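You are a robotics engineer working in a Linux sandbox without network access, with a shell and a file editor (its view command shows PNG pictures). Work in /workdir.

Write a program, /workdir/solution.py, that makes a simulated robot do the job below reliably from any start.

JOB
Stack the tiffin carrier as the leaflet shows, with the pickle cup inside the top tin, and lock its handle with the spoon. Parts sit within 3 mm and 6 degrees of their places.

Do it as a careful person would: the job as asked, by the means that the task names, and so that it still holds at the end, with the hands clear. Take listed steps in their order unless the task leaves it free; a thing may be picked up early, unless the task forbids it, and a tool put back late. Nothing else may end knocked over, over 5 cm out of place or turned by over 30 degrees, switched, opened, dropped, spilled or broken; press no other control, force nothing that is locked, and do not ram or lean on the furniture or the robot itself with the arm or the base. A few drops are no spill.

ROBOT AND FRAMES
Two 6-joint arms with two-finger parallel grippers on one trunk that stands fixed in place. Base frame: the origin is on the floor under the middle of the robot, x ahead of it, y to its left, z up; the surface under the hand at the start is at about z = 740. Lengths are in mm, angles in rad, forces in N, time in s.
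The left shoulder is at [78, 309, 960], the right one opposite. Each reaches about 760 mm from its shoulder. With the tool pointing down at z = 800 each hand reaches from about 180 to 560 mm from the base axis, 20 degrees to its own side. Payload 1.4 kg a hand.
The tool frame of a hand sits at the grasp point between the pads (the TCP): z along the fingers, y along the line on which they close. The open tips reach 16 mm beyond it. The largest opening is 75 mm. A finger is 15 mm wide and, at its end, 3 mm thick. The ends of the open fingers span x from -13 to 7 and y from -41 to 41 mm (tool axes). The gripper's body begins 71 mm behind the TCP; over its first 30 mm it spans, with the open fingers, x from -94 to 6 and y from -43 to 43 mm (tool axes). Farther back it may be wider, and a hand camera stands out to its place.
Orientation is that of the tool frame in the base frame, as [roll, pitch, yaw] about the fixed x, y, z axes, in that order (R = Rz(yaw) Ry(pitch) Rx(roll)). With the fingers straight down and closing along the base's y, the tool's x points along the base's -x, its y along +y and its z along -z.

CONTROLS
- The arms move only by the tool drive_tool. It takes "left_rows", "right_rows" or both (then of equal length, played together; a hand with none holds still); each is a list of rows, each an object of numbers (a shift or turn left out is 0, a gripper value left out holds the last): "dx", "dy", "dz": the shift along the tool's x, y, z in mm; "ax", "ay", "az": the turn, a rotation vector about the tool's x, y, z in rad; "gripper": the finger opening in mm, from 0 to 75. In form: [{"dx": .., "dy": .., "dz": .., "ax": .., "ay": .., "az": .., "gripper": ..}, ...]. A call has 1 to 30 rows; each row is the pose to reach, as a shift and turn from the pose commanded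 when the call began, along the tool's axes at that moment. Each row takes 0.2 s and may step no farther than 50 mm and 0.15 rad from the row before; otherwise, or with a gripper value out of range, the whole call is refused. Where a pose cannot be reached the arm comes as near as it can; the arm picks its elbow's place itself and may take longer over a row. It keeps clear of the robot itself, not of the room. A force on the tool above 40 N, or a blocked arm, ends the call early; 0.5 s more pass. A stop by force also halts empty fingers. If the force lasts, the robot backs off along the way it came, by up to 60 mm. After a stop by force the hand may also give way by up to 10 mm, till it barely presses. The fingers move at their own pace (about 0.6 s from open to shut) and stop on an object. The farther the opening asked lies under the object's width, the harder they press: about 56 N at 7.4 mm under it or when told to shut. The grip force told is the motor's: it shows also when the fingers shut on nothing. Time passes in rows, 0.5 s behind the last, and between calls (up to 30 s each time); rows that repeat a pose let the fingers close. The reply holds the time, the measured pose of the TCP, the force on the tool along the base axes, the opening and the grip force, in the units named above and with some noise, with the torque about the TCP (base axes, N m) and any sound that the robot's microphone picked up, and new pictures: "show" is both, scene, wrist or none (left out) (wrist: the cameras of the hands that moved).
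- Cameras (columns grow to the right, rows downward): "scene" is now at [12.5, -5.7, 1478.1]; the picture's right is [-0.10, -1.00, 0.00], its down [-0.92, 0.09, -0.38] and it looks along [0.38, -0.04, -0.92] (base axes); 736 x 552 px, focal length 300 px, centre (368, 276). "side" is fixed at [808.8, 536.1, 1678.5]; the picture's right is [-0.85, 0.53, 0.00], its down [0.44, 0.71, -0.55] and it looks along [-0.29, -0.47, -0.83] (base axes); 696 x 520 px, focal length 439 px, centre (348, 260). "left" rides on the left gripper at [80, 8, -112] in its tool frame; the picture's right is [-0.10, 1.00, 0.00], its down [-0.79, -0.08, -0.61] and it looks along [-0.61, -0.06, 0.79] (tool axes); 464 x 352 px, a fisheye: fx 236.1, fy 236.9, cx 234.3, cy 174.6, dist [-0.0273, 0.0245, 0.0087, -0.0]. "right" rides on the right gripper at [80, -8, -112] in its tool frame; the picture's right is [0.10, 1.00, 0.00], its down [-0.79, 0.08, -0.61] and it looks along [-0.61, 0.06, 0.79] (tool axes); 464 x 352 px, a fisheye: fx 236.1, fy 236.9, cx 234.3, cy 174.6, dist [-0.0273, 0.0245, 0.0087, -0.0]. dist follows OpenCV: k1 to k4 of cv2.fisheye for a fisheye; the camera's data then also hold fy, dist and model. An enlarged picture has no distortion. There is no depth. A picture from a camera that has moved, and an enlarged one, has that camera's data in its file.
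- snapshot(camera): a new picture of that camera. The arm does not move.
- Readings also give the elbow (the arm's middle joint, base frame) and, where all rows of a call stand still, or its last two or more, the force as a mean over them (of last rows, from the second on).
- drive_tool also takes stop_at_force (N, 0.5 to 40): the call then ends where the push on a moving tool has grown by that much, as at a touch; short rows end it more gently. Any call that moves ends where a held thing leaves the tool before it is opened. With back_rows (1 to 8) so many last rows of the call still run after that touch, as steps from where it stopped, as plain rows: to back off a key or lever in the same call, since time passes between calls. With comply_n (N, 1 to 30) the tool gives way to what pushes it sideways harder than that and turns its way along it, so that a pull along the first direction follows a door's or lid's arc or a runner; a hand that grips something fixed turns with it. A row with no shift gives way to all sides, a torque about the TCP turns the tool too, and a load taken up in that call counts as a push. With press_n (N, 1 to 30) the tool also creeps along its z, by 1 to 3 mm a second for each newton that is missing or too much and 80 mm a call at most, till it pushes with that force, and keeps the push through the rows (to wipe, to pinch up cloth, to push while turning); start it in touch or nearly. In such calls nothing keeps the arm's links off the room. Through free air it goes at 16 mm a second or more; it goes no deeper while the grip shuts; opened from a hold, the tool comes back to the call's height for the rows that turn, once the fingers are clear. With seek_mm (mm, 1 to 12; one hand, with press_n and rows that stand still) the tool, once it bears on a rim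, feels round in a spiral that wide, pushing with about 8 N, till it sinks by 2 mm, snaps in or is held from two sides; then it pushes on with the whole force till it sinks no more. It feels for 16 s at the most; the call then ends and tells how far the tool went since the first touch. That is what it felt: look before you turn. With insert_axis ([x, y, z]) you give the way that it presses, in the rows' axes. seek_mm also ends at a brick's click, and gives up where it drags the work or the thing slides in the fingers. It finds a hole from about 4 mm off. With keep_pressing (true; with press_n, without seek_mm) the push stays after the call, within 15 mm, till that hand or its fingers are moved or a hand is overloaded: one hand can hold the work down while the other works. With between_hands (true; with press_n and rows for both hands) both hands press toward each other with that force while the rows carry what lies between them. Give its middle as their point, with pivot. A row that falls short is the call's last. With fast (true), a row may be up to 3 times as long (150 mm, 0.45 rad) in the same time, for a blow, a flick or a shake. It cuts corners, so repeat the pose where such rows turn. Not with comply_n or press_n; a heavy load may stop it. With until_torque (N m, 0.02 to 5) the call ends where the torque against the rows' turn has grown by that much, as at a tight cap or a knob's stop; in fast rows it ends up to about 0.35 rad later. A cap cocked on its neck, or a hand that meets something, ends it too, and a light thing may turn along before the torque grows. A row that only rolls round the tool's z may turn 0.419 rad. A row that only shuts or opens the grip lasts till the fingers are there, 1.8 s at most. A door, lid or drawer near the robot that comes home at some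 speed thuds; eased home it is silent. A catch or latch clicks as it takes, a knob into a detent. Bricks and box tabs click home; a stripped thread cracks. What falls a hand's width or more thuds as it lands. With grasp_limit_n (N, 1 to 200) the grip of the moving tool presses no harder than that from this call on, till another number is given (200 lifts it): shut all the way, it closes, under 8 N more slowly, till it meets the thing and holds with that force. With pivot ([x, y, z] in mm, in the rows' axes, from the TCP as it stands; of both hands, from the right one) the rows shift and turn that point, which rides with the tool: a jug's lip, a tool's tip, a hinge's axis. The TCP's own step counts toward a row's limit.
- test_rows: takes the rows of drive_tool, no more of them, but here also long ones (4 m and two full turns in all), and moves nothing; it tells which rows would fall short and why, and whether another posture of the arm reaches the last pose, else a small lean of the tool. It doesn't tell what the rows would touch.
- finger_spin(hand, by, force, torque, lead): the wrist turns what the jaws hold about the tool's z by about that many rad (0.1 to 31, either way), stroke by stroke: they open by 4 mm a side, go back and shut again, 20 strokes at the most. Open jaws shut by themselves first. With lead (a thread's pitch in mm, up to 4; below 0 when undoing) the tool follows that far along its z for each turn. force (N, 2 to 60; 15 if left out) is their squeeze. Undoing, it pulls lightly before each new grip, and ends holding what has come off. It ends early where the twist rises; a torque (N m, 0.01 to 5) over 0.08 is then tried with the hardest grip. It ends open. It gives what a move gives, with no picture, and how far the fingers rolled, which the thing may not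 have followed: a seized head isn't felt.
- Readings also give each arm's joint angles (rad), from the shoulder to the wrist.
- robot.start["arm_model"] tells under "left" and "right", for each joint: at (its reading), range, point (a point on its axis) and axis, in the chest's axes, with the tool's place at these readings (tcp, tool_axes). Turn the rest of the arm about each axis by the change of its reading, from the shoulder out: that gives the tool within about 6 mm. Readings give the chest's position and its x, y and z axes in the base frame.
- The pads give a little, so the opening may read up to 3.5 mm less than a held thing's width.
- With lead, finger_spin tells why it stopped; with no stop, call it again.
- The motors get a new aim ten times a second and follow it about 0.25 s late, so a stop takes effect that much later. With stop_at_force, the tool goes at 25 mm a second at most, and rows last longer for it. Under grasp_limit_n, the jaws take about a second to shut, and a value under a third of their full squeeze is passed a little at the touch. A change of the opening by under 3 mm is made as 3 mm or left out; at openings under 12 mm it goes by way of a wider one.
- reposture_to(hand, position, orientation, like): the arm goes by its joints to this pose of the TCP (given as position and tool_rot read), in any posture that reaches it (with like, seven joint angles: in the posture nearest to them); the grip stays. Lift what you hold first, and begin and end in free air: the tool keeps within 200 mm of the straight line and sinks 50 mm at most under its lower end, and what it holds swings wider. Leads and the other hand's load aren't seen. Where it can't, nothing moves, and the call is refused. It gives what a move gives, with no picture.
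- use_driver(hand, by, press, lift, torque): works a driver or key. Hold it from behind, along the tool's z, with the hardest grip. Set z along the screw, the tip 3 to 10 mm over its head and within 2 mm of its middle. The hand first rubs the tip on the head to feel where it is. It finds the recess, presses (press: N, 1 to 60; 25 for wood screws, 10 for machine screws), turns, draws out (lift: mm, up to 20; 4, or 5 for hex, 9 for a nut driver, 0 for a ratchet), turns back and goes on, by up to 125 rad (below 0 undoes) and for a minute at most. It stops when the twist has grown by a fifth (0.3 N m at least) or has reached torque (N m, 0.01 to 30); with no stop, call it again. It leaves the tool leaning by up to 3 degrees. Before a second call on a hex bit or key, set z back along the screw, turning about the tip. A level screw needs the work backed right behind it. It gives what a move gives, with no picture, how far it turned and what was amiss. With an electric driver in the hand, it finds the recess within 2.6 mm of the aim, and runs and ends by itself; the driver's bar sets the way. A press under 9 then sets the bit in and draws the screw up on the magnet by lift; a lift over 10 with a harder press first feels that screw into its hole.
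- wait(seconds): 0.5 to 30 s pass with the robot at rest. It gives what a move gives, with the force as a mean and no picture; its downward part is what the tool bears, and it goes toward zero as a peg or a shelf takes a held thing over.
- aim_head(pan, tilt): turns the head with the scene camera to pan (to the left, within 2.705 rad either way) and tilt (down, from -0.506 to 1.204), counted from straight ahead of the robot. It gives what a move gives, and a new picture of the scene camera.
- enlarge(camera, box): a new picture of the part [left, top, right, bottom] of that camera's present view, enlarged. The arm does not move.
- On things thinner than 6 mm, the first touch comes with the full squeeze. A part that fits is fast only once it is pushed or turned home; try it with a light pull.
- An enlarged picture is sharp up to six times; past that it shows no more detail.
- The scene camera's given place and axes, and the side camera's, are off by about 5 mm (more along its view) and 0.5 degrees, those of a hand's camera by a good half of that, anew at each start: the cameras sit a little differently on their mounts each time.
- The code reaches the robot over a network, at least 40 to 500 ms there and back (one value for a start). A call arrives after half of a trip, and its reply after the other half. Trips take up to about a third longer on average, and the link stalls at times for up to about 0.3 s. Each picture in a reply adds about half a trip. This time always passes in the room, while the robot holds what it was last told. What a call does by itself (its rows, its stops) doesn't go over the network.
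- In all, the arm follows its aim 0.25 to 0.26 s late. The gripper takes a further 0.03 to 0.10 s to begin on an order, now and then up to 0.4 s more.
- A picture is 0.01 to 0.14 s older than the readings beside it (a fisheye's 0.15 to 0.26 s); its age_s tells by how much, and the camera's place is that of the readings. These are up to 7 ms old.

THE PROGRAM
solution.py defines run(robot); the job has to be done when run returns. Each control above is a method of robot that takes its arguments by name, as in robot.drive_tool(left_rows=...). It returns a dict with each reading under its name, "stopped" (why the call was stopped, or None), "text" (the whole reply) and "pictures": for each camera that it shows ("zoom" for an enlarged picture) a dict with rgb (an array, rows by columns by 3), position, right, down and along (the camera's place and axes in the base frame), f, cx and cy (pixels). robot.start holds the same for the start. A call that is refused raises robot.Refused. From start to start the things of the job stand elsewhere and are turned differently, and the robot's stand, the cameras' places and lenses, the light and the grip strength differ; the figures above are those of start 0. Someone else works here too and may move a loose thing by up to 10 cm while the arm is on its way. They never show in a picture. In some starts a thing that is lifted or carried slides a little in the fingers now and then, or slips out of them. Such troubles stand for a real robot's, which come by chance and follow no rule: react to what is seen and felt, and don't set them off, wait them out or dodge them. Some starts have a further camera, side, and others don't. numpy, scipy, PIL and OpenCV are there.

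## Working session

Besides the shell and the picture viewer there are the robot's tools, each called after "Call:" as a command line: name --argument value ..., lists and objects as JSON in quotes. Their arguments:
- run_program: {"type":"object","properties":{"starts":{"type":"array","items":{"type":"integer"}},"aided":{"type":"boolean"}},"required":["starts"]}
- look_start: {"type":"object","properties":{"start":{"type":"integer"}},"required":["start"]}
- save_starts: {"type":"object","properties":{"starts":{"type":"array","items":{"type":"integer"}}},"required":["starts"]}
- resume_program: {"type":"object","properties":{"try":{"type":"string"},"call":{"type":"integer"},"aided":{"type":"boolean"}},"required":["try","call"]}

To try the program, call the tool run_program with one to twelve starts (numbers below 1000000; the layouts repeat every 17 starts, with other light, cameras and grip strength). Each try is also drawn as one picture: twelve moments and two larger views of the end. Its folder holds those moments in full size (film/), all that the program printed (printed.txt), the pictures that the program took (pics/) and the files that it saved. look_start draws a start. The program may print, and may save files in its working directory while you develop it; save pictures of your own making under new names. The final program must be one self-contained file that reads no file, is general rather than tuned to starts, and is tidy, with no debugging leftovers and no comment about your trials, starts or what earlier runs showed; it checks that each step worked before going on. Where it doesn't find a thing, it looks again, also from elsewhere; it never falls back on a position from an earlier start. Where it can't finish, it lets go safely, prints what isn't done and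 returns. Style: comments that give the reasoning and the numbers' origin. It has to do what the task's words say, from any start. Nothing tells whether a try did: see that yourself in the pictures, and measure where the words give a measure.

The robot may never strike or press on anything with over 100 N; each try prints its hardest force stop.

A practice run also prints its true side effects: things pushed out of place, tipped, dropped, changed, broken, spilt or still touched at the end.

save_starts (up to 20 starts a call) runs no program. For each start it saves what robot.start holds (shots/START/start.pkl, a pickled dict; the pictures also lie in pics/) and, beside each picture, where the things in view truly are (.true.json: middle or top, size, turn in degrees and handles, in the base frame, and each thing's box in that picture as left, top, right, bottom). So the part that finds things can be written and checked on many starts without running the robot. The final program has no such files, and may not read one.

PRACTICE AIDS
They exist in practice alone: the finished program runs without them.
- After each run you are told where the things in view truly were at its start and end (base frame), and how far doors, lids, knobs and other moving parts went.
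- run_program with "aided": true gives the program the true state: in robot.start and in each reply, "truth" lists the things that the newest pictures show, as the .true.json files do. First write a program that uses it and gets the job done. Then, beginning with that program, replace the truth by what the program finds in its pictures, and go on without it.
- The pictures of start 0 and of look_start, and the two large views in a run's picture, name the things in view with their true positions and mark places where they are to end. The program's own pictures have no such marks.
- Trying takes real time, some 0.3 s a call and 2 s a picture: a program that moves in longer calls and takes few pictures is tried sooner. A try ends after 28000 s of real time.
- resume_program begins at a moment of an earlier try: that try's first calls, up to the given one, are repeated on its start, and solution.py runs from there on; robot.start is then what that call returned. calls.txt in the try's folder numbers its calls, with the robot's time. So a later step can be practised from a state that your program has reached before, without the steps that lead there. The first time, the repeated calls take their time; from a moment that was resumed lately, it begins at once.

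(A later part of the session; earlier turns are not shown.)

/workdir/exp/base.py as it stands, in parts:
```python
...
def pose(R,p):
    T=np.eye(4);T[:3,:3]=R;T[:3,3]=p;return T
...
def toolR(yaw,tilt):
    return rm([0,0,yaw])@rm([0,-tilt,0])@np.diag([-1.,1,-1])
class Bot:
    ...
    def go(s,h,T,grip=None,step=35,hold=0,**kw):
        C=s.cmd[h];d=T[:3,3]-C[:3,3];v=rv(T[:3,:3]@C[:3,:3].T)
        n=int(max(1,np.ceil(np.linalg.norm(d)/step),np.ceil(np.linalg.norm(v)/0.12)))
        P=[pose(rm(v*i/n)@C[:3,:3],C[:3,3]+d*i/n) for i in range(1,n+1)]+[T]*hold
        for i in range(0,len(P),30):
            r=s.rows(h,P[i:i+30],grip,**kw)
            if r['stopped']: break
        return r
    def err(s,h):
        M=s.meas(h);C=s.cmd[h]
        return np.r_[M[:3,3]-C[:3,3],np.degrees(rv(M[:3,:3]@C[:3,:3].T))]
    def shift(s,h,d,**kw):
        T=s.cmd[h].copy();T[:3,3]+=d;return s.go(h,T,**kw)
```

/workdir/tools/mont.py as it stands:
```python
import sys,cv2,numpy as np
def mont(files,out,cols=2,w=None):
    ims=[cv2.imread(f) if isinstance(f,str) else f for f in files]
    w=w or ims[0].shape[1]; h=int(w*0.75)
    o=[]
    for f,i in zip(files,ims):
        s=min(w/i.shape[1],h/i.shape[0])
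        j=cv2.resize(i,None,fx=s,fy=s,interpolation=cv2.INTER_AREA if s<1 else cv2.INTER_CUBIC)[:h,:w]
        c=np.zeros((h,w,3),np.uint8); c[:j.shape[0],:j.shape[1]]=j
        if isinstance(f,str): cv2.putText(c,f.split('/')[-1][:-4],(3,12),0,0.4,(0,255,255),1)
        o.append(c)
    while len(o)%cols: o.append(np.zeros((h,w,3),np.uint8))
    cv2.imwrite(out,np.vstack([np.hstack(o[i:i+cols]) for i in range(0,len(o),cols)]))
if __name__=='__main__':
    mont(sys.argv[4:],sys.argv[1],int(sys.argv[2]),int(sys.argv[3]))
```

```bash
cd /workdir; ls runs/004_start4; head -66 runs/004_start4/printed.txt | cut -c1-150; head -8 runs/004_start4/calls.txt
```

```text
calls.txt
film
film.png
log.pkl
pics
printed.txt
solution.py
time: 3.2
left_position: [250.3, 518.4, 999.0]
left_tool_rot: [3.135, 0.005, -2.547]
left_wrist_force: [-2.3, -2.4, -0.8]
left_ft_torque: [0.04, -0.02, -0.05]
left_opening: 75.0
left_grasp_force: 0.1
left_joint angles: [-0.817, 0.227, 0.0, 1.494, 1.412, 1.576, -0.222]
left_elbow: [113.7, 358.1, 1216.8]
right_position: [375.3, -149.8, 950.8]
right_tool_rot: [3.136, 0.293, -3.137]
right_wrist_force: [-3.8, -2.4, -2.2]
right_ft_torque: [0.02, -0.02, 0.09]
right_opening: 75.0
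right_grasp_force: 0.0
right_joint angles: [0.449, 0.201, 0.0, 1.709, 0.963, 1.689, 0.428]
right_elbow: [125.1, -268.1, 1219.1]
right joints allow a turn about the tool's z of: [1.571, -2.618]
chest position: [0.1, -0.1, 959.9]
chest axes: [[1.0, 0.0, 0.0], [0.0, 1.0, 0.0], [0.0, 0.0, 1.0]]
head pan, tilt: [-0.093, 1.201]
1.3464984893798828
err [-4.7   0.2   0.8   0.31  0.4   0.36]
wait [-4.7   0.3   0.9   0.31  0.4   0.36] [-3.3, -1.4, -1.2]
wait [-4.6   0.4   1.    0.36  0.4   0.43] [-2.8, -1.6, -1.4]
wait [-4.5   0.4   1.    0.36  0.29  0.43] [-3.0, -2.0, -1.7]
0 1 [ 1.6 -0.3 -0.8] [-3.9   0.1   0.2   0.31  0.4   0.3 ] [-2.8, -0.7, -1.4] [0.447, 0.208, 0.0, 1.702, 0.963, 1.689, 0.426]
0 1 [1.7 0.2 0.2] [-3.2   0.3   0.4   0.36  0.29  0.2 ] [-3.7, -2.0, -2.1] [0.445, 0.211, 0.0, 1.696, 0.963, 1.689, 0.426]
0 1 [1.4 0.6 0.2] [-2.8   0.9   0.6   0.36  0.17  0.2 ] [-4.0, -0.7, -1.2] [0.445, 0.216, 0.0, 1.689, 0.963, 1.689, 0.426]
0 1 [ 0.1 -0.1 -0.3] [-3.7   0.8   0.3   0.36  0.29  0.2 ] [-3.2, -1.3, -1.9] [0.445, 0.216, 0.0, 1.689, 0.963, 1.689, 0.426]
0 1 [1.6 0.4 0.2] [-3.1   1.2   0.5   0.36  0.17  0.2 ] [-4.5, -0.9, -2.1] [0.443, 0.222, 0.0, 1.684, 0.963, 1.689, 0.426]
0 1 [ 2.4 -0.1  0.6] [-1.7   1.1   1.1   0.47 -0.    0.12] [-4.8, -1.1, -1.4] [0.44, 0.227, 0.0, 1.676, 0.963, 1.689, 0.424]
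0 1 [ 1.6  0.3 -0.1] [-1.1   1.4   1.    0.42 -0.11  0.15] [-3.4, -1.4, -1.5] [0.44, 0.232, 0.0, 1.669, 0.963, 1.691, 0.422]
0 1 [ 1.  -0.9 -0.1] [-1.1   0.5   0.9   0.36  0.    0.13] [-2.9, -2.0, -0.8] [0.438, 0.234, 0.0, 1.667, 0.963, 1.691, 0.421]
0 1 [ 1.4  0.6 -0.5] [-0.7   1.1   0.4   0.31 -0.    0.07] [-3.0, -1.1, -0.7] [0.438, 0.241, 0.0, 1.662, 0.963, 1.691, 0.421]
0 1 [ 1.   0.1 -0.7] [-0.7   1.2  -0.3   0.31 -0.    0.07] [-4.5, -2.5, -2.0] [0.436, 0.246, 0.0, 1.658, 0.963, 1.691, 0.419]
0 -1 [-0.5  0.1  0.2] [-0.2   1.3  -0.1   0.31  0.11  0.19] [-1.3, -0.7, -0.5] [0.438, 0.244, 0.0, 1.658, 0.965, 1.691, 0.419]
0 -1 [ 0.1 -0.1  0.1] [0.9  1.2  0.   0.31 0.11 0.07] [1.0, 0.9, -0.3] [0.438, 0.244, 0.0, 1.658, 0.965, 1.691, 0.419]
0 -1 [-0.7  0.7  0.2] [1.2  1.9  0.2  0.31 0.11 0.19] [0.6, 0.4, 0.7] [0.44, 0.244, 0.0, 1.658, 0.965, 1.691, 0.421]
0 -1 [-0.3  0.3  0. ] [1.9  2.2  0.2  0.31 0.06 0.3 ] [4.7, 2.0, 1.7] [0.44, 0.244, 0.0, 1.658, 0.965, 1.691, 0.421]
0 -1 [-0.8 -0.1 -1.1] [ 2.1   2.1  -0.9   0.2   0.29  0.27] [2.6, 1.8, 1.1] [0.442, 0.244, 0.0, 1.662, 0.965, 1.691, 0.421]
0 -1 [-0.9 -0.4 -1.1] [ 2.2   1.7  -2.    0.14  0.4   0.31] [3.1, 1.6, -0.5] [0.442, 0.244, 0.0, 1.665, 0.965, 1.691, 0.421]
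0 -1 [-1.9 -0.8  0. ] [ 1.3   0.9  -2.    0.03  0.57  0.27] [3.4, 1.6, 1.8] [0.442, 0.239, 0.0, 1.674, 0.965, 1.691, 0.421]
0 -1 [-1.2 -0.1 -0.1] [ 1.1   0.8  -2.1   0.03  0.57  0.27] [3.0, 1.2, 0.9] [0.442, 0.234, 0.0, 1.677, 0.965, 1.691, 0.421]
0 -1 [-1.7 -0.9 -0.2] [ 0.4  -0.1  -2.3  -0.04  0.69  0.43] [3.1, 1.2, 1.3] [0.443, 0.229, 0.0, 1.684, 0.965, 1.691, 0.421]
0 -1 [-0.7  0.2 -0.2] [ 0.7   0.1  -2.5  -0.04  0.69  0.43] [3.8, 0.8, 1.6] [0.443, 0.229, 0.0, 1.688, 0.965, 1.691, 0.421]
1 1 [-0.6  1.1 -0.2] [ 0.1   0.2  -2.7  -0.04  0.69  0.43] [3.0, 0.5, 1.4] [0.447, 0.229, 0.0, 1.688, 0.965, 1.693, 0.424]
1 1 [-0.3  1.2  0.1] [-0.2   0.4  -2.6  -0.04  0.69  0.43] [0.7, -0.5, -1.1] [0.45, 0.229, 0.0, 1.688, 0.965, 1.693, 0.428]
1 1 [-0.2  0.5  0. ] [-0.4  -0.1  -2.6  -0.04  0.69  0.43] [1.1, -0.1, -0.4] [0.452, 0.229, 0.0, 1.688, 0.965, 1.693, 0.429]
1 1 [0.  0.  0.1] [-0.4  -1.1  -2.5  -0.04  0.69  0.43] [0.9, 0.1, -0.7] [0.452, 0.229, 0.0, 1.688, 0.965, 1.693, 0.429]
1 1 [-0.4  1.1  0. ] [-0.8  -1.   -2.5  -0.02  0.69  0.26] [2.0, -0.1, -1.0] [0.456, 0.229, 0.0, 1.688, 0.965, 1.693, 0.433]
1 1 [-0.6  1.2 -0.1] [-1.4  -0.8  -2.6   0.09  0.69  0.4 ] [2.4, 0.6, -0.1] [0.459, 0.229, 0.0, 1.688, 0.965, 1.695, 0.436]
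1 1 [-0.3  0.9  0.1] [-1.7  -0.9  -2.5   0.03  0.57  0.39] [-0.7, -1.1, -1.4] [0.463, 0.229, 0.0, 1.686, 0.965, 1.696, 0.438]
1 1 [0.7 2.  1.2] [-1.    0.1  -1.3   0.2   0.4   0.38] [-4.8, -4.3, -2.6] [0.466, 0.229, 0.0, 1.681, 0.965, 1.696, 0.443]
1 1 [0.  0.2 0.1] [-1.   -0.7  -1.2   0.2   0.4   0.44] [-1.9, -1.8, -1.3] [0.466, 0.229, 0.0, 1.681, 0.965, 1.696, 0.443]
1 1 [-0.5  1.1 -0.1] [-1.5  -0.6  -1.3   0.2   0.29  0.44] [-2.6, -1.7, -1.6] [0.469, 0.229, 0.0, 1.681, 0.965, 1.698, 0.447]
1 -1 [ 0.1 -0.1  0.1] [-1.4   0.3  -1.2   0.2   0.29  0.44] [-0.7, -0.2, -0.7] [0.469, 0.229, 0.0, 1.681, 0.965, 1.698, 0.445]
1 -1 [ 0.2 -0.8  0.2] [-1.2   0.5  -1.    0.2   0.29  0.38] [0.3, -0.9, 0.2] [0.468, 0.229, 0.0, 1.681, 0.965, 1.698, 0.445]
1 -1 [ 0.5 -0.7  0. ] [-0.7   0.8  -1.    0.2   0.29  0.27] [-0.4, -0.5, -0.7] [0.466, 0.229, 0.0, 1.681, 0.965, 1.698, 0.445]
1 -1 [ 0.2 -0.2  0.1] [-0.5   1.6  -0.9   0.2   0.29  0.27] [2.7, 2.3, 1.3] [0.464, 0.229, 0.0, 1.681, 0.965, 1.698, 0.445]
1 -1 [ 0.  -0.1 -0.1] [-0.5   2.5  -1.    0.2   0.29  0.15] [0.3, 1.0, -0.2] [0.464, 0.229, 0.0, 1.681, 0.965, 1.698, 0.445]
1 -1 [ 0.4 -1.3 -0.1] [-0.1   2.2  -1.1   0.2   0.29  0.15] [0.8, 1.8, 0.4] [0.461, 0.229, 0.0, 1.681, 0.965, 1.698, 0.442]
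1 -1 [ 0.  -0.3  0.3] [-0.1   2.9  -0.8   0.09  0.29  0.12] [2.4, 1.3, 1.4] [0.459, 0.229, 0.0, 1.681, 0.965, 1.698, 0.442]
1 -1 [ 0.6 -1.2 -0.2] [ 0.5   2.7  -1.    0.09  0.29  0.06] [0.9, 1.2, 0.0] [0.457, 0.229, 0.0, 1.681, 0.965, 1.698, 0.438]
1 -1 [ 0.4 -0.9  0. ] [ 0.9   2.8  -1.    0.09  0.29  0.06] [2.0, 2.0, 1.3] [0.454, 0.229, 0.0, 1.681, 0.965, 1.698, 0.436]
1 -1 [-0.1 -1.4 -0.3] [ 0.8   2.4  -1.3  -0.03  0.4  -0.04] [4.8, 3.1, 1.3] [0.452, 0.227, 0.0, 1.684, 0.965, 1.698, 0.435]
1 1.7 s drive_tool
2 3.2 s drive_tool
3 5.0 s wait
4 6.7 s wait
5 8.4 s wait
6 9.4 s drive_tool
7 10.3 s drive_tool
8 11.3 s drive_tool
```

```bash
cd /workdir; cat > exp/e2.py <<'EOF'
def zoom(robot,cam,p,X,half):
    d=np.array(X)-p['position'];x,y,z=d@p['right'],d@p['down'],d@p['along']
    if 'dist' in p:
        r=np.hypot(x,y);th=np.arctan2(r,z);u=p['cx']+p['f']*th*x/r;v=p['cy']+p['f']*th*y/r
    else: u=p['cx']+p['f']*x/z;v=p['cy']+p['f']*y/z
    return robot.enlarge(camera=cam,box=[float(u-half),float(v-half*.75),float(u+half),float(v+half*.75)])
def run(robot):
    b=Bot(robot);S=robot.start['pictures']['scene']
    b.go('left',pose(toolR(0.6,0),[250,520,1000]))
    h='right'
    r=b.go(h,pose(toolR(0,0.3),[403,-87,950]),grip=30,hold=2,show='both')
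    t=time.time()
    z=robot.enlarge(camera=h,box=[0,0,464,352]);print(z['text'],{k:(v if k!='rgb' else v.shape) for k,v in z['pictures']['zoom'].items()})
    z=robot.enlarge(camera=h,box=[230,60,430,210]);print(z['text'],{k:(v if k!='rgb' else v.shape) for k,v in z['pictures']['zoom'].items()})
    print({k:(v if k!='rgb' else v.shape) for k,v in r['pictures'][h].items()},time.time()-t)
    zoom(robot,'scene',S,[403,-60,880],110)
    b.go(h,pose(toolR(0,0.3),[403,-87,895]),step=10,hold=1,show='wrist')
    r=b.shift(h,[0,0,0],grip=0,hold=4,show='wrist');print(r['text'])
    zoom(robot,'scene',S,[403,-60,880],110)
    r=b.shift(h,[0,0,25],step=10,hold=4,show='wrist');print(r['text'],b.err(h))
    zoom(robot,'scene',S,[403,-60,880],110)
    b.go(h,pose(toolR(-0.7,0.3),[370,0,920]),step=15,hold=1,show='both')
    b.go(h,pose(toolR(-0.7,0.3),[370,0,895]),step=5,hold=1)
    b.shift(h,[0,0,0],grip=30,hold=4)
    b.shift(h,[0,0,60],show='both')
    pickle.dump(b.log,open('log.pkl','wb'))
EOF
cat exp/base.py exp/e2.py > solution.py
```

```text
(no output)
```

Call:
run_program --starts '[4]' --aided true

```text
start 4: the program ran to its end; ended at 21 s after 14 calls; force stops 0; side effects: none; picture: runs/005_start4/film.png
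truly, at the start (base frame, mm): tiffin frame middle [403.0, -30.0, 829.0], turned -91.0 degrees; tiffin tin middle [526.0, 140.0, 764.0], turned -22.0 degrees; tin lid middle [299.0, 211.0, 750.0], turned 63.0 degrees; tiffin tin middle [464.0, -195.0, 764.0], turned 39.0 degrees; tin lid middle [240.0, -286.0, 750.0], turned -7.0 degrees; tiffin tin middle [422.0, 417.0, 764.0], turned -93.0 degrees; tin lid middle [437.0, -481.0, 750.0], turned 137.0 degrees; pickle cup middle [516.0, 279.0, 752.0], turned -77.0 degrees; carrying handle middle [274.0, -59.0, 763.0], turned -86.0 degrees; locking spoon middle [198.0, -99.0, 761.0], turned -88.0 degrees; spoon rest middle [198.0, -94.0, 752.0], turned -88.0 degrees
truly, at the end (base frame, mm): tiffin frame middle [403.0, 28.0, 829.0], turned -129.0 degrees; tiffin tin middle [526.0, 140.0, 764.0], turned -22.0 degrees; tin lid middle [299.0, 211.0, 750.0], turned 63.0 degrees; tiffin tin middle [464.0, -195.0, 764.0], turned 39.0 degrees; tin lid middle [240.0, -286.0, 750.0], turned -7.0 degrees; tiffin tin middle [422.0, 417.0, 764.0], turned -93.0 degrees; tin lid middle [437.0, -481.0, 750.0], turned 137.0 degrees; pickle cup middle [516.0, 279.0, 752.0], turned -77.0 degrees; carrying handle middle [274.0, -59.0, 763.0], turned -86.0 degrees; locking spoon middle [198.0, -99.0, 761.0], turned -88.0 degrees; spoon rest middle [198.0, -94.0, 752.0], turned -88.0 degrees; leaflet middle [733.0, 178.0, 873.0], turned -92.0 degrees
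.81,  0.06, -0.58]), 'f': 108.2, 'cx': 231.8, 'cy': 231.8, 'age_s': 0.214, 'rgb': (464, 464, 3)}
1.58 times; it has an f, cx and cy of its own {'position': array([ 294.8,  -97. , 1034.4]), 'right': array([-0.1 ,  1.  , -0.03]), 'down': array([0.57, 0.08, 0.82]), 'along': array([ 0.81,  0.06, -0.58]), 'f': 372.1, 'cx': 7.1, 'cy': 327.8, 'age_s': 0.231, 'rgb': (464, 464, 3)}
{'position': array([ 294.8,  -97. , 1034.4]), 'right': array([-0.1 ,  1.  , -0.03]), 'down': array([0.57, 0.08, 0.82]), 'along': array([ 0.81,  0.06, -0.58]), 'f': 236.1, 'cx': 234.3, 'cy': 174.6, 'fy': 236.9, 'dist': array([-0.03,  0.02,  0.01, -0.  ]), 'model': 'fisheye', 'age_s': 0.232, 'rgb': (352, 464, 3)} 0.8545069694519043
time: 9.6
left_position: [249.5, 518.2, 999.0]
left_tool_rot: [3.133, 0.004, -2.55]
left_wrist_force: [-3.6, -1.8, -1.9]
left_mean force: [-2.12, -2.35, -1.54]
left_ft_torque: [0.05, 0.01, -0.04]
left_opening: 75.0
left_grasp_force: 0.1
left_joint angles: [-0.817, 0.227, 0.0, 1.496, 1.414, 1.578, -0.225]
left_elbow: [113.7, 358.1, 1216.8]
right_position: [405.2, -82.9, 900.8]
right_tool_rot: [3.115, 0.307, 3.136]
right_wrist_force: [-0.3, -0.5, 1.3]
right_mean force: [-0.15, -0.56, 1.66]
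right_ft_torque: [0.21, 0.11, 0.03]
right_opening: 2.7
right_grasp_force: 56.2
right_joint angles: [0.564, 0.438, 0.0, 1.593, 0.834, 1.712, 0.546]
right_elbow: [172.0, -229.0, 1199.1]
right joints allow a turn about the tool's z of: [1.396, -2.618]
chest position: [0.1, -0.1, 959.9]
chest axes: [[1.0, 0.0, 0.0], [0.0, 1.0, 0.0], [0.0, 0.0, 1.0]]
head pan, tilt: [-0.093, 1.201]
time: 12.2
left_position: [249.5, 518.3, 999.1]
left_tool_rot: [3.133, 0.004, -2.55]
left_wrist_force: [-1.7, -1.9, -0.9]
left_mean force: [-2.34, -2.14, -1.46]
left_ft_torque: [0.05, -0.03, -0.02]
left_opening: 75.0
left_grasp_force: 0.1
left_joint angles: [-0.817, 0.227, 0.0, 1.496, 1.414, 1.578, -0.225]
left_elbow: [113.7, 358.1, 1216.8]
right_position: [398.3, -89.5, 912.3]
right_tool_rot: [-3.131, 0.274, -3.14]
right_wrist_force: [-1.9, -1.4, -2.4]
right_mean force: [-1.75, -1.39, -3.47]
right_ft_torque: [-0.03, -0.05, -0.02]
right_opening: 2.7
right_grasp_force: 55.9
right_joint angles: [0.564, 0.436, 0.0, 1.545, 0.932, 1.726, 0.546]
right_elbow: [170.9, -229.9, 1199.0]
right joints allow a turn about the tool's z of: [1.396, -2.618]
chest position: [0.1, -0.1, 959.9]
chest axes: [[1.0, 0.0, 0.0], [0.0, 1.0, 0.0], [0.0, 0.0, 1.0]]
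head pan, tilt: [-0.093, 1.201] [-4.7  -2.5  -7.7  -0.58  1.49 -0.08]
```

```bash
cd /workdir; P=runs/005_start4/pics; ls $P | grep png; head -c 700 runs/005_start4/printed.txt; python3 tools/mont.py view/a.png 3 600 $(ls $P/*.png | grep -v 000_ | grep -v scene | head -9)
```

```text
000_left.png
000_right.png
000_scene.png
000_side.png
002_right.png
002_scene.png
003_zoom.png
004_zoom.png
005_zoom.png
006_right.png
007_right.png
009_zoom.png
010_right.png
011_zoom.png
012_right.png
012_scene.png
015_right.png
015_scene.png
0.46 times; it has an f, cx and cy of its own {'position': array([ 294.8,  -97. , 1034.4]), 'right': array([-0.1 ,  1.  , -0.03]), 'down': array([0.57, 0.08, 0.82]), 'along': array([ 0.81,  0.06, -0.58]), 'f': 108.2, 'cx': 231.8, 'cy': 231.8, 'age_s': 0.214, 'rgb': (464, 464, 3)}
1.58 times; it has an f, cx and cy of its own {'position': array([ 294.8,  -97. , 1034.4]), 'right': array([-0.1 ,  1.  , -0.03]), 'down': array([0.57, 0.08, 0.82]), 'along': array([ 0.81,  0.06, -0.58]), 'f': 372.1, 'cx': 7.1, 'cy': 327.8, 'age_s': 0.231, 'rgb': (464, 464, 3)}
{'position': array([ 294.8,  -97. , 1034.4]), 'right': array([-0.1 ,  1.  , -0.03]), 'down': array([0.57, 0.08, 0.82]), 'along': array([ 0.8
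```

View /workdir/view/a.png

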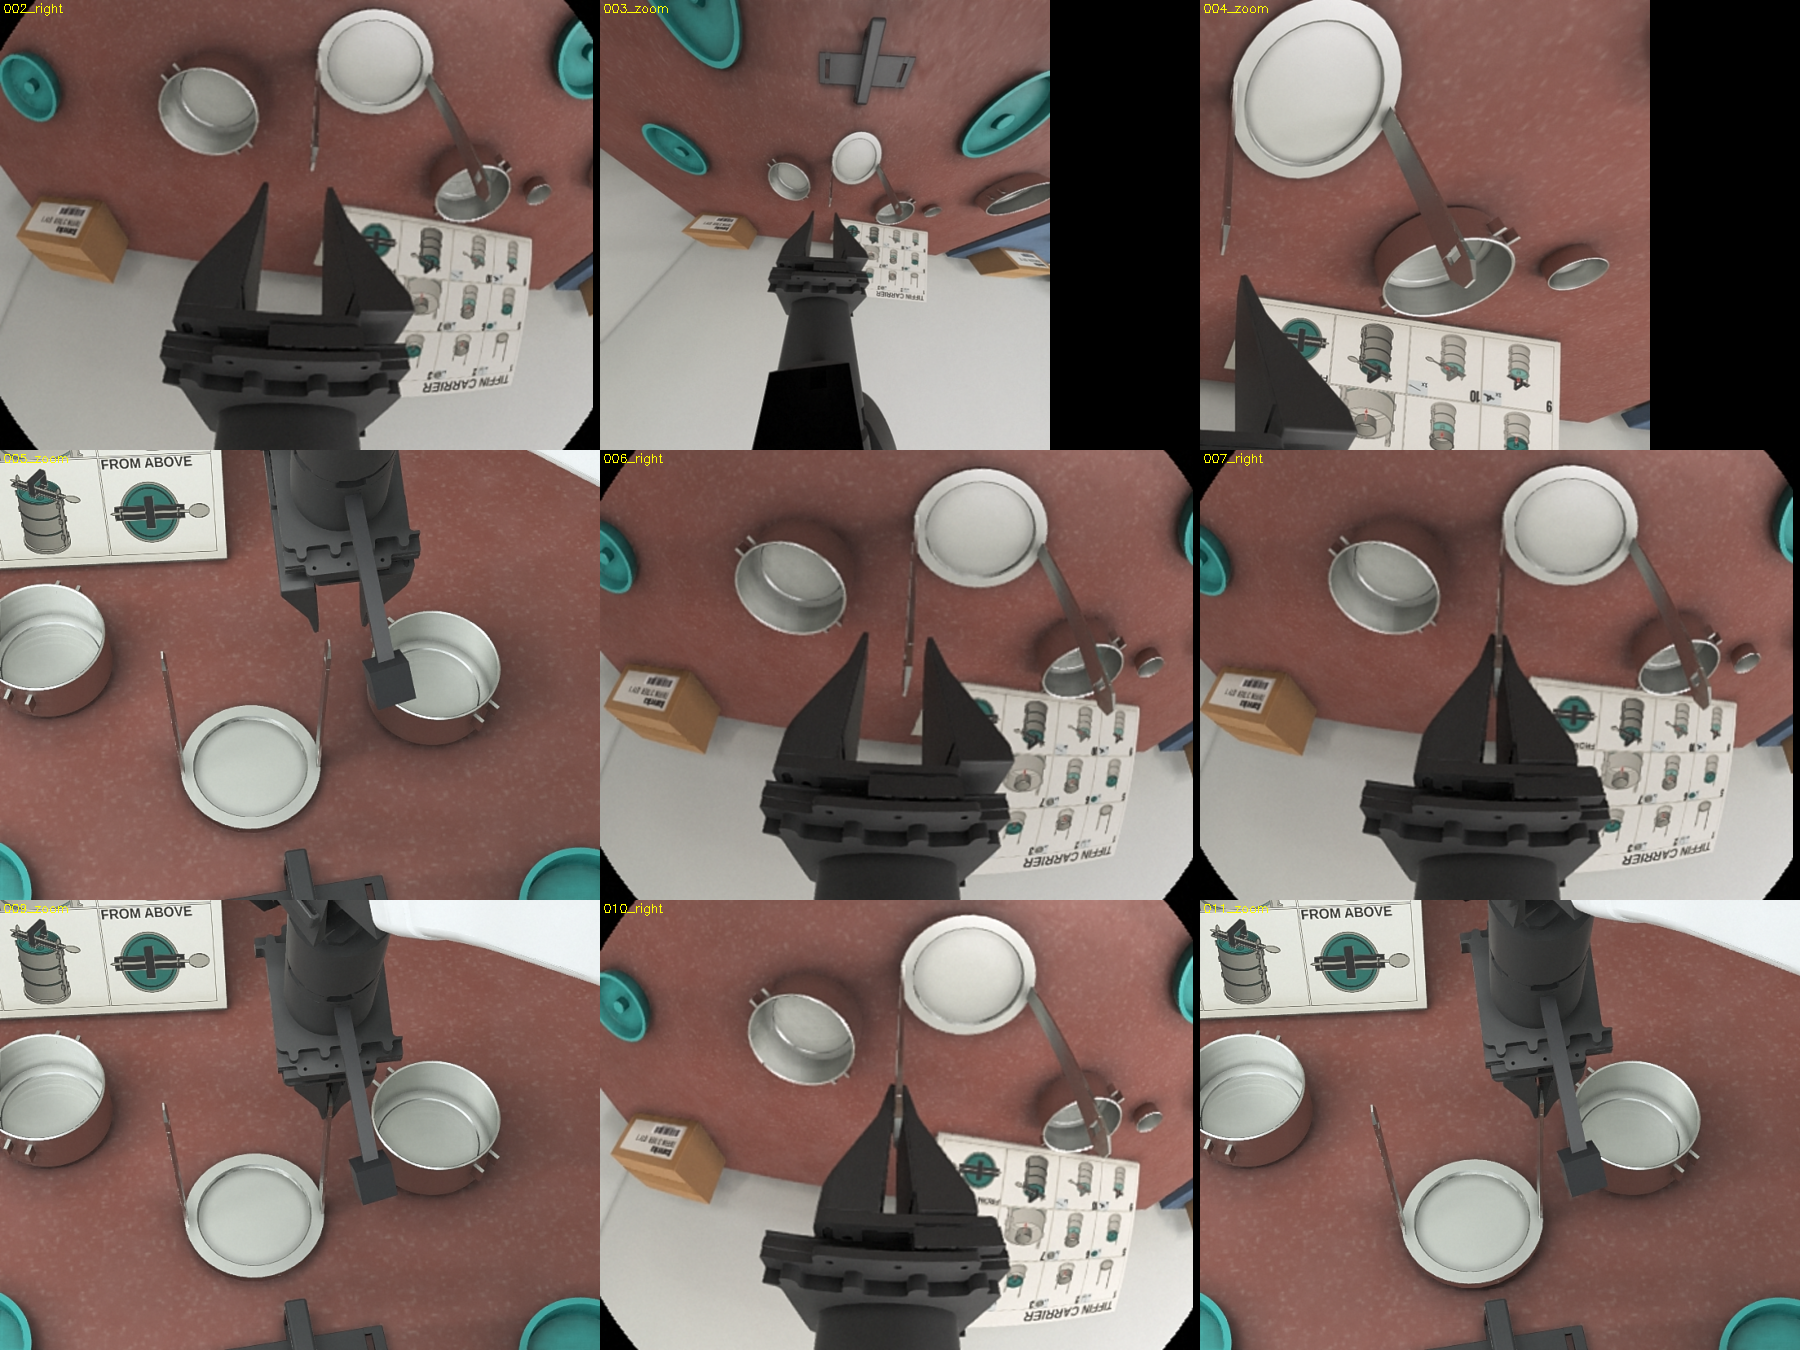

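```bash
cd /workdir; cat >> exp/base.py <<'EOF'
def zoom(robot,cam,p,X,half):
    d=np.array(X)-p['position'];x,y,z=d@p['right'],d@p['down'],d@p['along']
    if 'dist' in p:
        r=np.hypot(x,y);th=np.arctan2(r,z);u=p['cx']+p['f']*th*x/r;v=p['cy']+p['f']*th*y/r
    else: u=p['cx']+p['f']*x/z;v=p['cy']+p['f']*y/z
    try:
        z=robot.enlarge(camera=cam,box=[float(u-half),float(v-half*.75),float(u+half),float(v+half*.75)])
    except robot.Refused as e:
        print('refused',cam,u,v,half,e);return
    return z
EOF
cat > exp/e3.py <<'EOF'
def run(robot):
    b=Bot(robot);S=robot.start['pictures']['scene'];D=robot.start['pictures']['side']
    b.go('left',pose(toolR(0.9,0),[150,560,1000]))
    b.go('right',pose(toolR(-0.9,0),[150,-560,1000]))
    T=robot.start['truth']
    for X in ([403,-30,829],[464,-195,764],[299,211,750],[516,279,752],[274,-59,763],[198,-99,761]):
        zoom(robot,'scene',S,X,61);zoom(robot,'side',D,X,58)
    robot.enlarge(camera='scene',box=[270,105,360,172])
    # left camera looks level at the middle
    def look(X,half):
        p=robot.snapshot(camera='left')['pictures']['left']
        zoom(robot,'left',p,X,half)
    b.go('left',pose(toolR(-0.2,0.6),[560,80,930]),hold=2)
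    look([650,10,790],45)
    b.go('left',pose(toolR(-0.2,0.6),[430,200,980]),hold=2)
    b.go('left',pose(toolR(-1.5,0.9),[410,60,970]),hold=2)
    look([403,27,900],50)
    b.go('left',pose(toolR(-1.5,0.9),[300,100,980]),hold=2)
    h='right'
    def show(X,yaw,op,dz):
        b.go(h,pose(toolR(yaw,0.3),[X[0],X[1],900]),grip=op)
        b.go(h,pose(toolR(yaw,0.3),X),step=15,hold=1)
        b.shift(h,-b.err(h)[:3],hold=1,show='wrist')
        r=b.shift(h,[0,0,0],grip=0,hold=4);print('open',r['right_opening'],r['right_position'],r['right_wrist_force']);C=b.cmd[h]
        b.go(h,pose(toolR(yaw,0.3),[X[0],X[1],900]))
        r=b.go(h,pose(toolR(0,0.3),[300,-100,960+dz]),hold=3,show='wrist');print(r['right_mean force'],r['right_position'],r['right_tool_rot'],[t for t in r['truth'] if t['centre'][2]>850])
        look([300,-90,950],70)
        b.go(h,pose(toolR(yaw,0.3),[X[0],X[1],900]))
        b.go(h,C,step=15);b.shift(h,[0,0,0],grip=op,hold=4);b.shift(h,[0,0,120])
    a=np.radians(129)
    show([464+54*np.cos(a),-195+54*np.sin(a),778],np.radians(39),40,25)
    show([240,-286,760],0,45,0)
    pickle.dump(b.log,open('log.pkl','wb'))
EOF
cat exp/base.py exp/e3.py > solution.py
```

```text
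(no output)
```

Call:
run_program --starts '[4]' --aided true

```text
start 4: the program crashed; ended at 57 s after 41 calls; force stops 0; side effects: none; picture: runs/006_start4/film.png
truly, at the start (base frame, mm): tiffin frame middle [403.0, -30.0, 829.0], turned -91.0 degrees; tiffin tin middle [526.0, 140.0, 764.0], turned -22.0 degrees; tin lid middle [299.0, 211.0, 750.0], turned 63.0 degrees; tiffin tin middle [464.0, -195.0, 764.0], turned 39.0 degrees; tin lid middle [240.0, -286.0, 750.0], turned -7.0 degrees; tiffin tin middle [422.0, 417.0, 764.0], turned -93.0 degrees; tin lid middle [437.0, -481.0, 750.0], turned 137.0 degrees; pickle cup middle [516.0, 279.0, 752.0], turned -77.0 degrees; carrying handle middle [274.0, -59.0, 763.0], turned -86.0 degrees; locking spoon middle [198.0, -99.0, 761.0], turned -88.0 degrees; spoon rest middle [198.0, -94.0, 752.0], turned -88.0 degrees
truly, at the end (base frame, mm): tiffin frame middle [403.0, -30.0, 829.0], turned -91.0 degrees; tiffin tin middle [526.0, 140.0, 764.0], turned -22.0 degrees; tin lid middle [299.0, 211.0, 750.0], turned 63.0 degrees; tiffin tin middle [537.0, -234.0, 764.0], turned 36.0 degrees; tin lid middle [240.0, -286.0, 750.0], turned -7.0 degrees; tiffin tin middle [422.0, 417.0, 764.0], turned -93.0 degrees; tin lid middle [437.0, -481.0, 750.0], turned 137.0 degrees; pickle cup middle [516.0, 279.0, 752.0], turned -77.0 degrees; carrying handle middle [274.0, -59.0, 763.0], turned -86.0 degrees; locking spoon middle [198.0, -99.0, 761.0], turned -88.0 degrees; spoon rest middle [198.0, -94.0, 752.0], turned -88.0 degrees
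open 0.0 [430.8, -153.6, 777.7] [0.7, 0.1, 1.7]
[-0.26, -0.19, -2.11] [298.9, -99.8, 978.4] [-3.133, 0.281, -3.135] []
open 0.0 [251.4, -278.1, 898.5] [0.0, 0.4, -0.1]
Traceback (most recent call last):
  File "solution.py", line 80, in run
    show([240,-286,760],0,45,0)
    ~~~~^^^^^^^^^^^^^^^^^^^^^^^
  File "solution.py", line 74, in show
    r=b.go(h,pose(toolR(0,0.3),[300,-100,960+dz]),hold=3,show='wrist');print(r['right_mean force'],r['right_position'],r['right_tool_rot'],[t for t in r['truth'] if t['centre'][2]>850])
                                                                             ~^^^^^^^^^^^^^^^^^^^^
KeyError: 'right_mean force'
```

```bash
cd /workdir; cat runs/006_start4/calls.txt | tr '\n' ';'; ls runs/006_start4/pics | grep png | tr '\n' ' '; python3 -c "
import cv2;print(cv2.imread('runs/006_start4/film.png').shape)"; ls runs/006_start4/film
```

```text
1 2.3 s drive_tool;2 5.0 s drive_tool;3 5.3 s enlarge;4 5.7 s enlarge;5 6.0 s enlarge;6 6.4 s enlarge;7 6.7 s enlarge;8 7.1 s enlarge;9 7.4 s enlarge;10 7.8 s enlarge;11 8.2 s enlarge;12 8.5 s enlarge;13 8.9 s enlarge;14 9.2 s enlarge;15 9.6 s enlarge;16 14.7 s drive_tool;17 14.9 s snapshot;18 15.3 s enlarge;19 17.8 s drive_tool;20 21.4 s drive_tool;21 21.6 s snapshot;22 22.0 s enlarge;23 24.1 s drive_tool;24 27.8 s drive_tool;25 30.6 s drive_tool;26 31.8 s drive_tool;27 33.8 s drive_tool;28 35.4 s drive_tool;29 37.9 s drive_tool;30 38.3 s snapshot;31 38.7 s enlarge;32 40.8 s drive_tool;33 43.3 s drive_tool;34 45.7 s drive_tool;35 47.2 s drive_tool;36 49.4 s drive_tool;37 50.3 s drive_tool;38 51.3 s drive_tool;39 53.4 s drive_tool;40 55.4 s drive_tool;41 56.3 s drive_tool;000_left.png 000_right.png 000_scene.png 000_side.png 004_zoom.png 005_zoom.png 006_zoom.png 007_zoom.png 008_zoom.png 009_zoom.png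 010_zoom.png 011_zoom.png 012_zoom.png 013_zoom.png 014_zoom.png 015_zoom.png 016_zoom.png 019_left.png 020_zoom.png 024_left.png 025_zoom.png 030_right.png 034_right.png 035_left.png 036_zoom.png 045_right.png 049_right.png (1000, 1280, 3)
00_0s.png
01_5s.png
02_15s.png
03_15s.png
04_21s.png
05_28s.png
06_34s.png
07_41s.png
08_47s.png
09_47s.png
10_53s.png
11_57s.png
```

View /workdir/runs/006_start4/film.png

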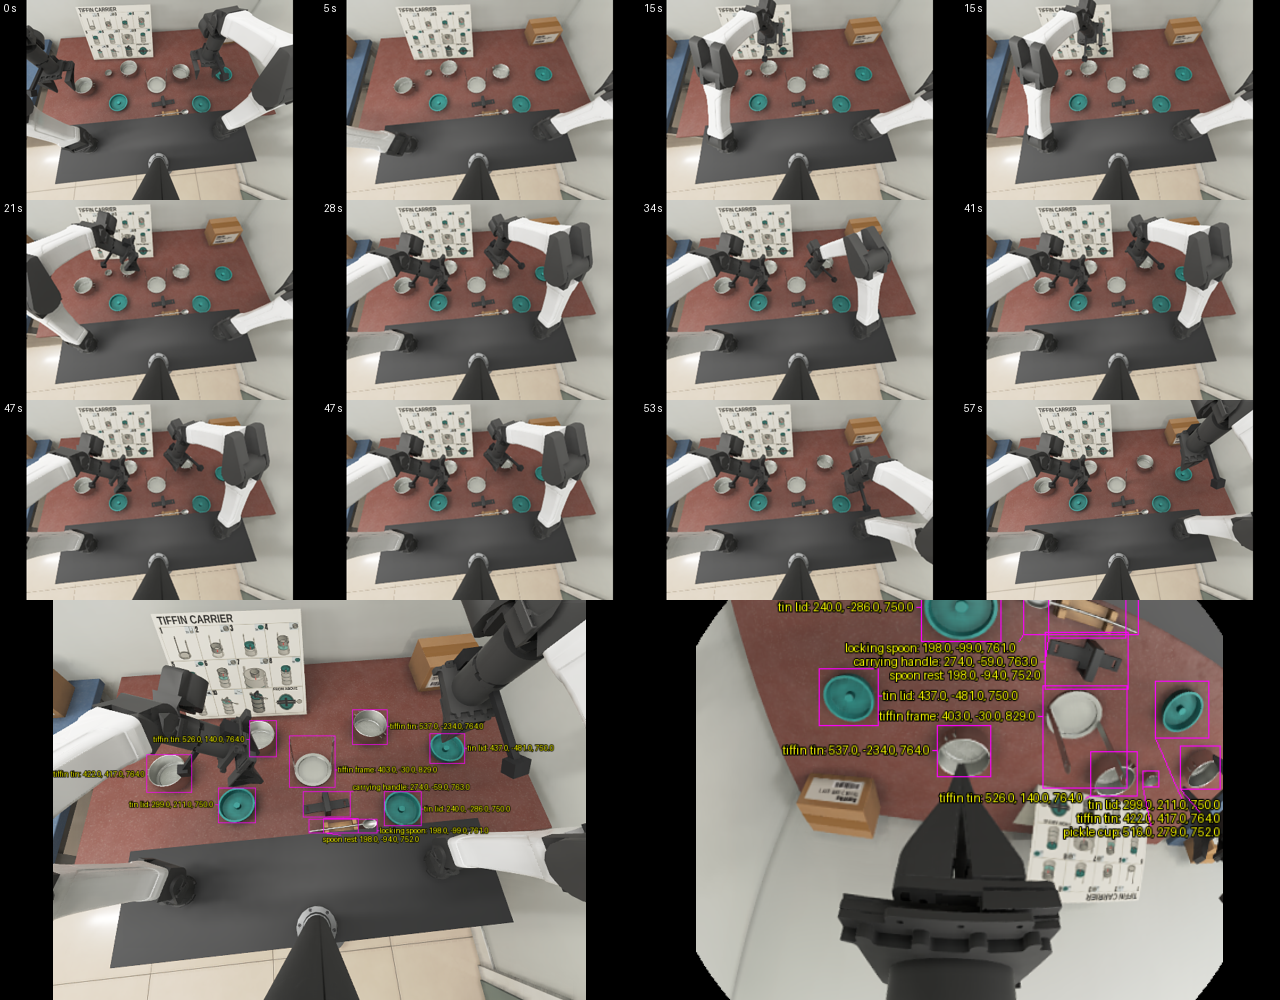

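```bash
cd /workdir; P=runs/006_start4/pics; python3 tools/mont.py view/a.png 3 600 $P/030_right.png $P/020_zoom.png $P/025_zoom.png $P/016_zoom.png $P/014_zoom.png $P/015_zoom.png
cat > exp/e4.py <<'EOF'
def odd(r):
    print('>>',r['stopped'],[l for l in r['text'].split('\n') if not l.startswith(('left_','right_','chest','head'))],r.get('right_position'),r.get('right_joint angles'))
def run(robot):
    b=Bot(robot);h='right';odd(robot.start)
    r=b.go(h,pose(toolR(0,0.3),[240,-286,760]),step=15,hold=1);odd(r)
    r=robot.drive_tool(right_rows=[{}]);odd(r)
    print(robot.test_rows(right_rows=[dict(dz=20*i*.955,dx=20*i*.296) for i in range(1,8)]))
EOF
cat exp/base.py exp/e4.py > solution.py
```

```text
(no output)
```

Call:
resume_program --try "006_start4" --call 36

```text
start 4: the program ran to its end; ended at 52 s after 3 calls; force stops 0; side effects: none; picture: runs/007_start4/film.png
truly, at the start (base frame, mm): tiffin frame middle [403.0, -30.0, 829.0], turned -91.0 degrees; tiffin tin middle [526.0, 140.0, 764.0], turned -22.0 degrees; tin lid middle [299.0, 211.0, 750.0], turned 63.0 degrees; tiffin tin middle [464.0, -195.0, 764.0], turned 39.0 degrees; tin lid middle [240.0, -286.0, 750.0], turned -7.0 degrees; tiffin tin middle [422.0, 417.0, 764.0], turned -93.0 degrees; tin lid middle [437.0, -481.0, 750.0], turned 137.0 degrees; pickle cup middle [516.0, 279.0, 752.0], turned -77.0 degrees; carrying handle middle [274.0, -59.0, 763.0], turned -86.0 degrees; locking spoon middle [198.0, -99.0, 761.0], turned -88.0 degrees; spoon rest middle [198.0, -94.0, 752.0], turned -88.0 degrees
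truly, at the end (base frame, mm): tiffin frame middle [403.0, -30.0, 829.0], turned -91.0 degrees; tiffin tin middle [526.0, 140.0, 764.0], turned -22.0 degrees; tin lid middle [299.0, 211.0, 750.0], turned 63.0 degrees; tiffin tin middle [537.0, -234.0, 764.0], turned 36.0 degrees; tin lid middle [240.0, -286.0, 750.0], turned -7.0 degrees; tiffin tin middle [422.0, 417.0, 764.0], turned -93.0 degrees; tin lid middle [437.0, -481.0, 750.0], turned 137.0 degrees; pickle cup middle [516.0, 279.0, 752.0], turned -77.0 degrees; carrying handle middle [274.0, -59.0, 763.0], turned -86.0 degrees; locking spoon middle [198.0, -99.0, 761.0], turned -88.0 degrees; spoon rest middle [198.0, -94.0, 752.0], turned -88.0 degrees
>> None ['time: 49.4', "right hand out of reach, approached as far as the arm can: row 7 (row 7: the arm would meet the robot's body; short by 14.0 mm and 0.035 rad)", "right joints allow a turn about the tool's z of: [2.094, -2.269]"] [255.0, -277.7, 901.3] [0.115, -0.379, 0.0, 2.436, 0.784, 1.588, 0.061]
>> None ['time: 50.3', "right hand out of reach, approached as far as the arm can: row 1 (row 1: the arm would meet the robot's body; short by 14.0 mm and 0.0 rad)", "right joints allow a turn about the tool's z of: [2.094, -2.269]"] [253.0, -277.9, 899.8] [0.117, -0.38, 0.0, 2.443, 0.784, 1.588, 0.063]
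>> None ['time: 51.3', "right joints allow a turn about the tool's z of: [2.094, -2.269]"] [253.0, -277.9, 899.8] [0.117, -0.38, 0.0, 2.443, 0.784, 1.588, 0.063]
{'stopped': None, 'text': "right hand would fall short: row 1, 2, 3, 4, 5, 6, 7 (row 1: the arm would meet the robot's body; short by 20.0 mm and 0.0 rad; no clear posture reaches the last pose from here; it does with the tool turned by [-0.017, 0.262, 0.0] rad about the base axes)", 'right hand would fall short': "row 1, 2, 3, 4, 5, 6, 7 (row 1: the arm would meet the robot's body; short by 20.0 mm and 0.0 rad; no clear posture reaches the last pose from here; it does with the tool turned by [-0.017, 0.262, 0.0] rad about the base axes)", 'pictures': {}}
```

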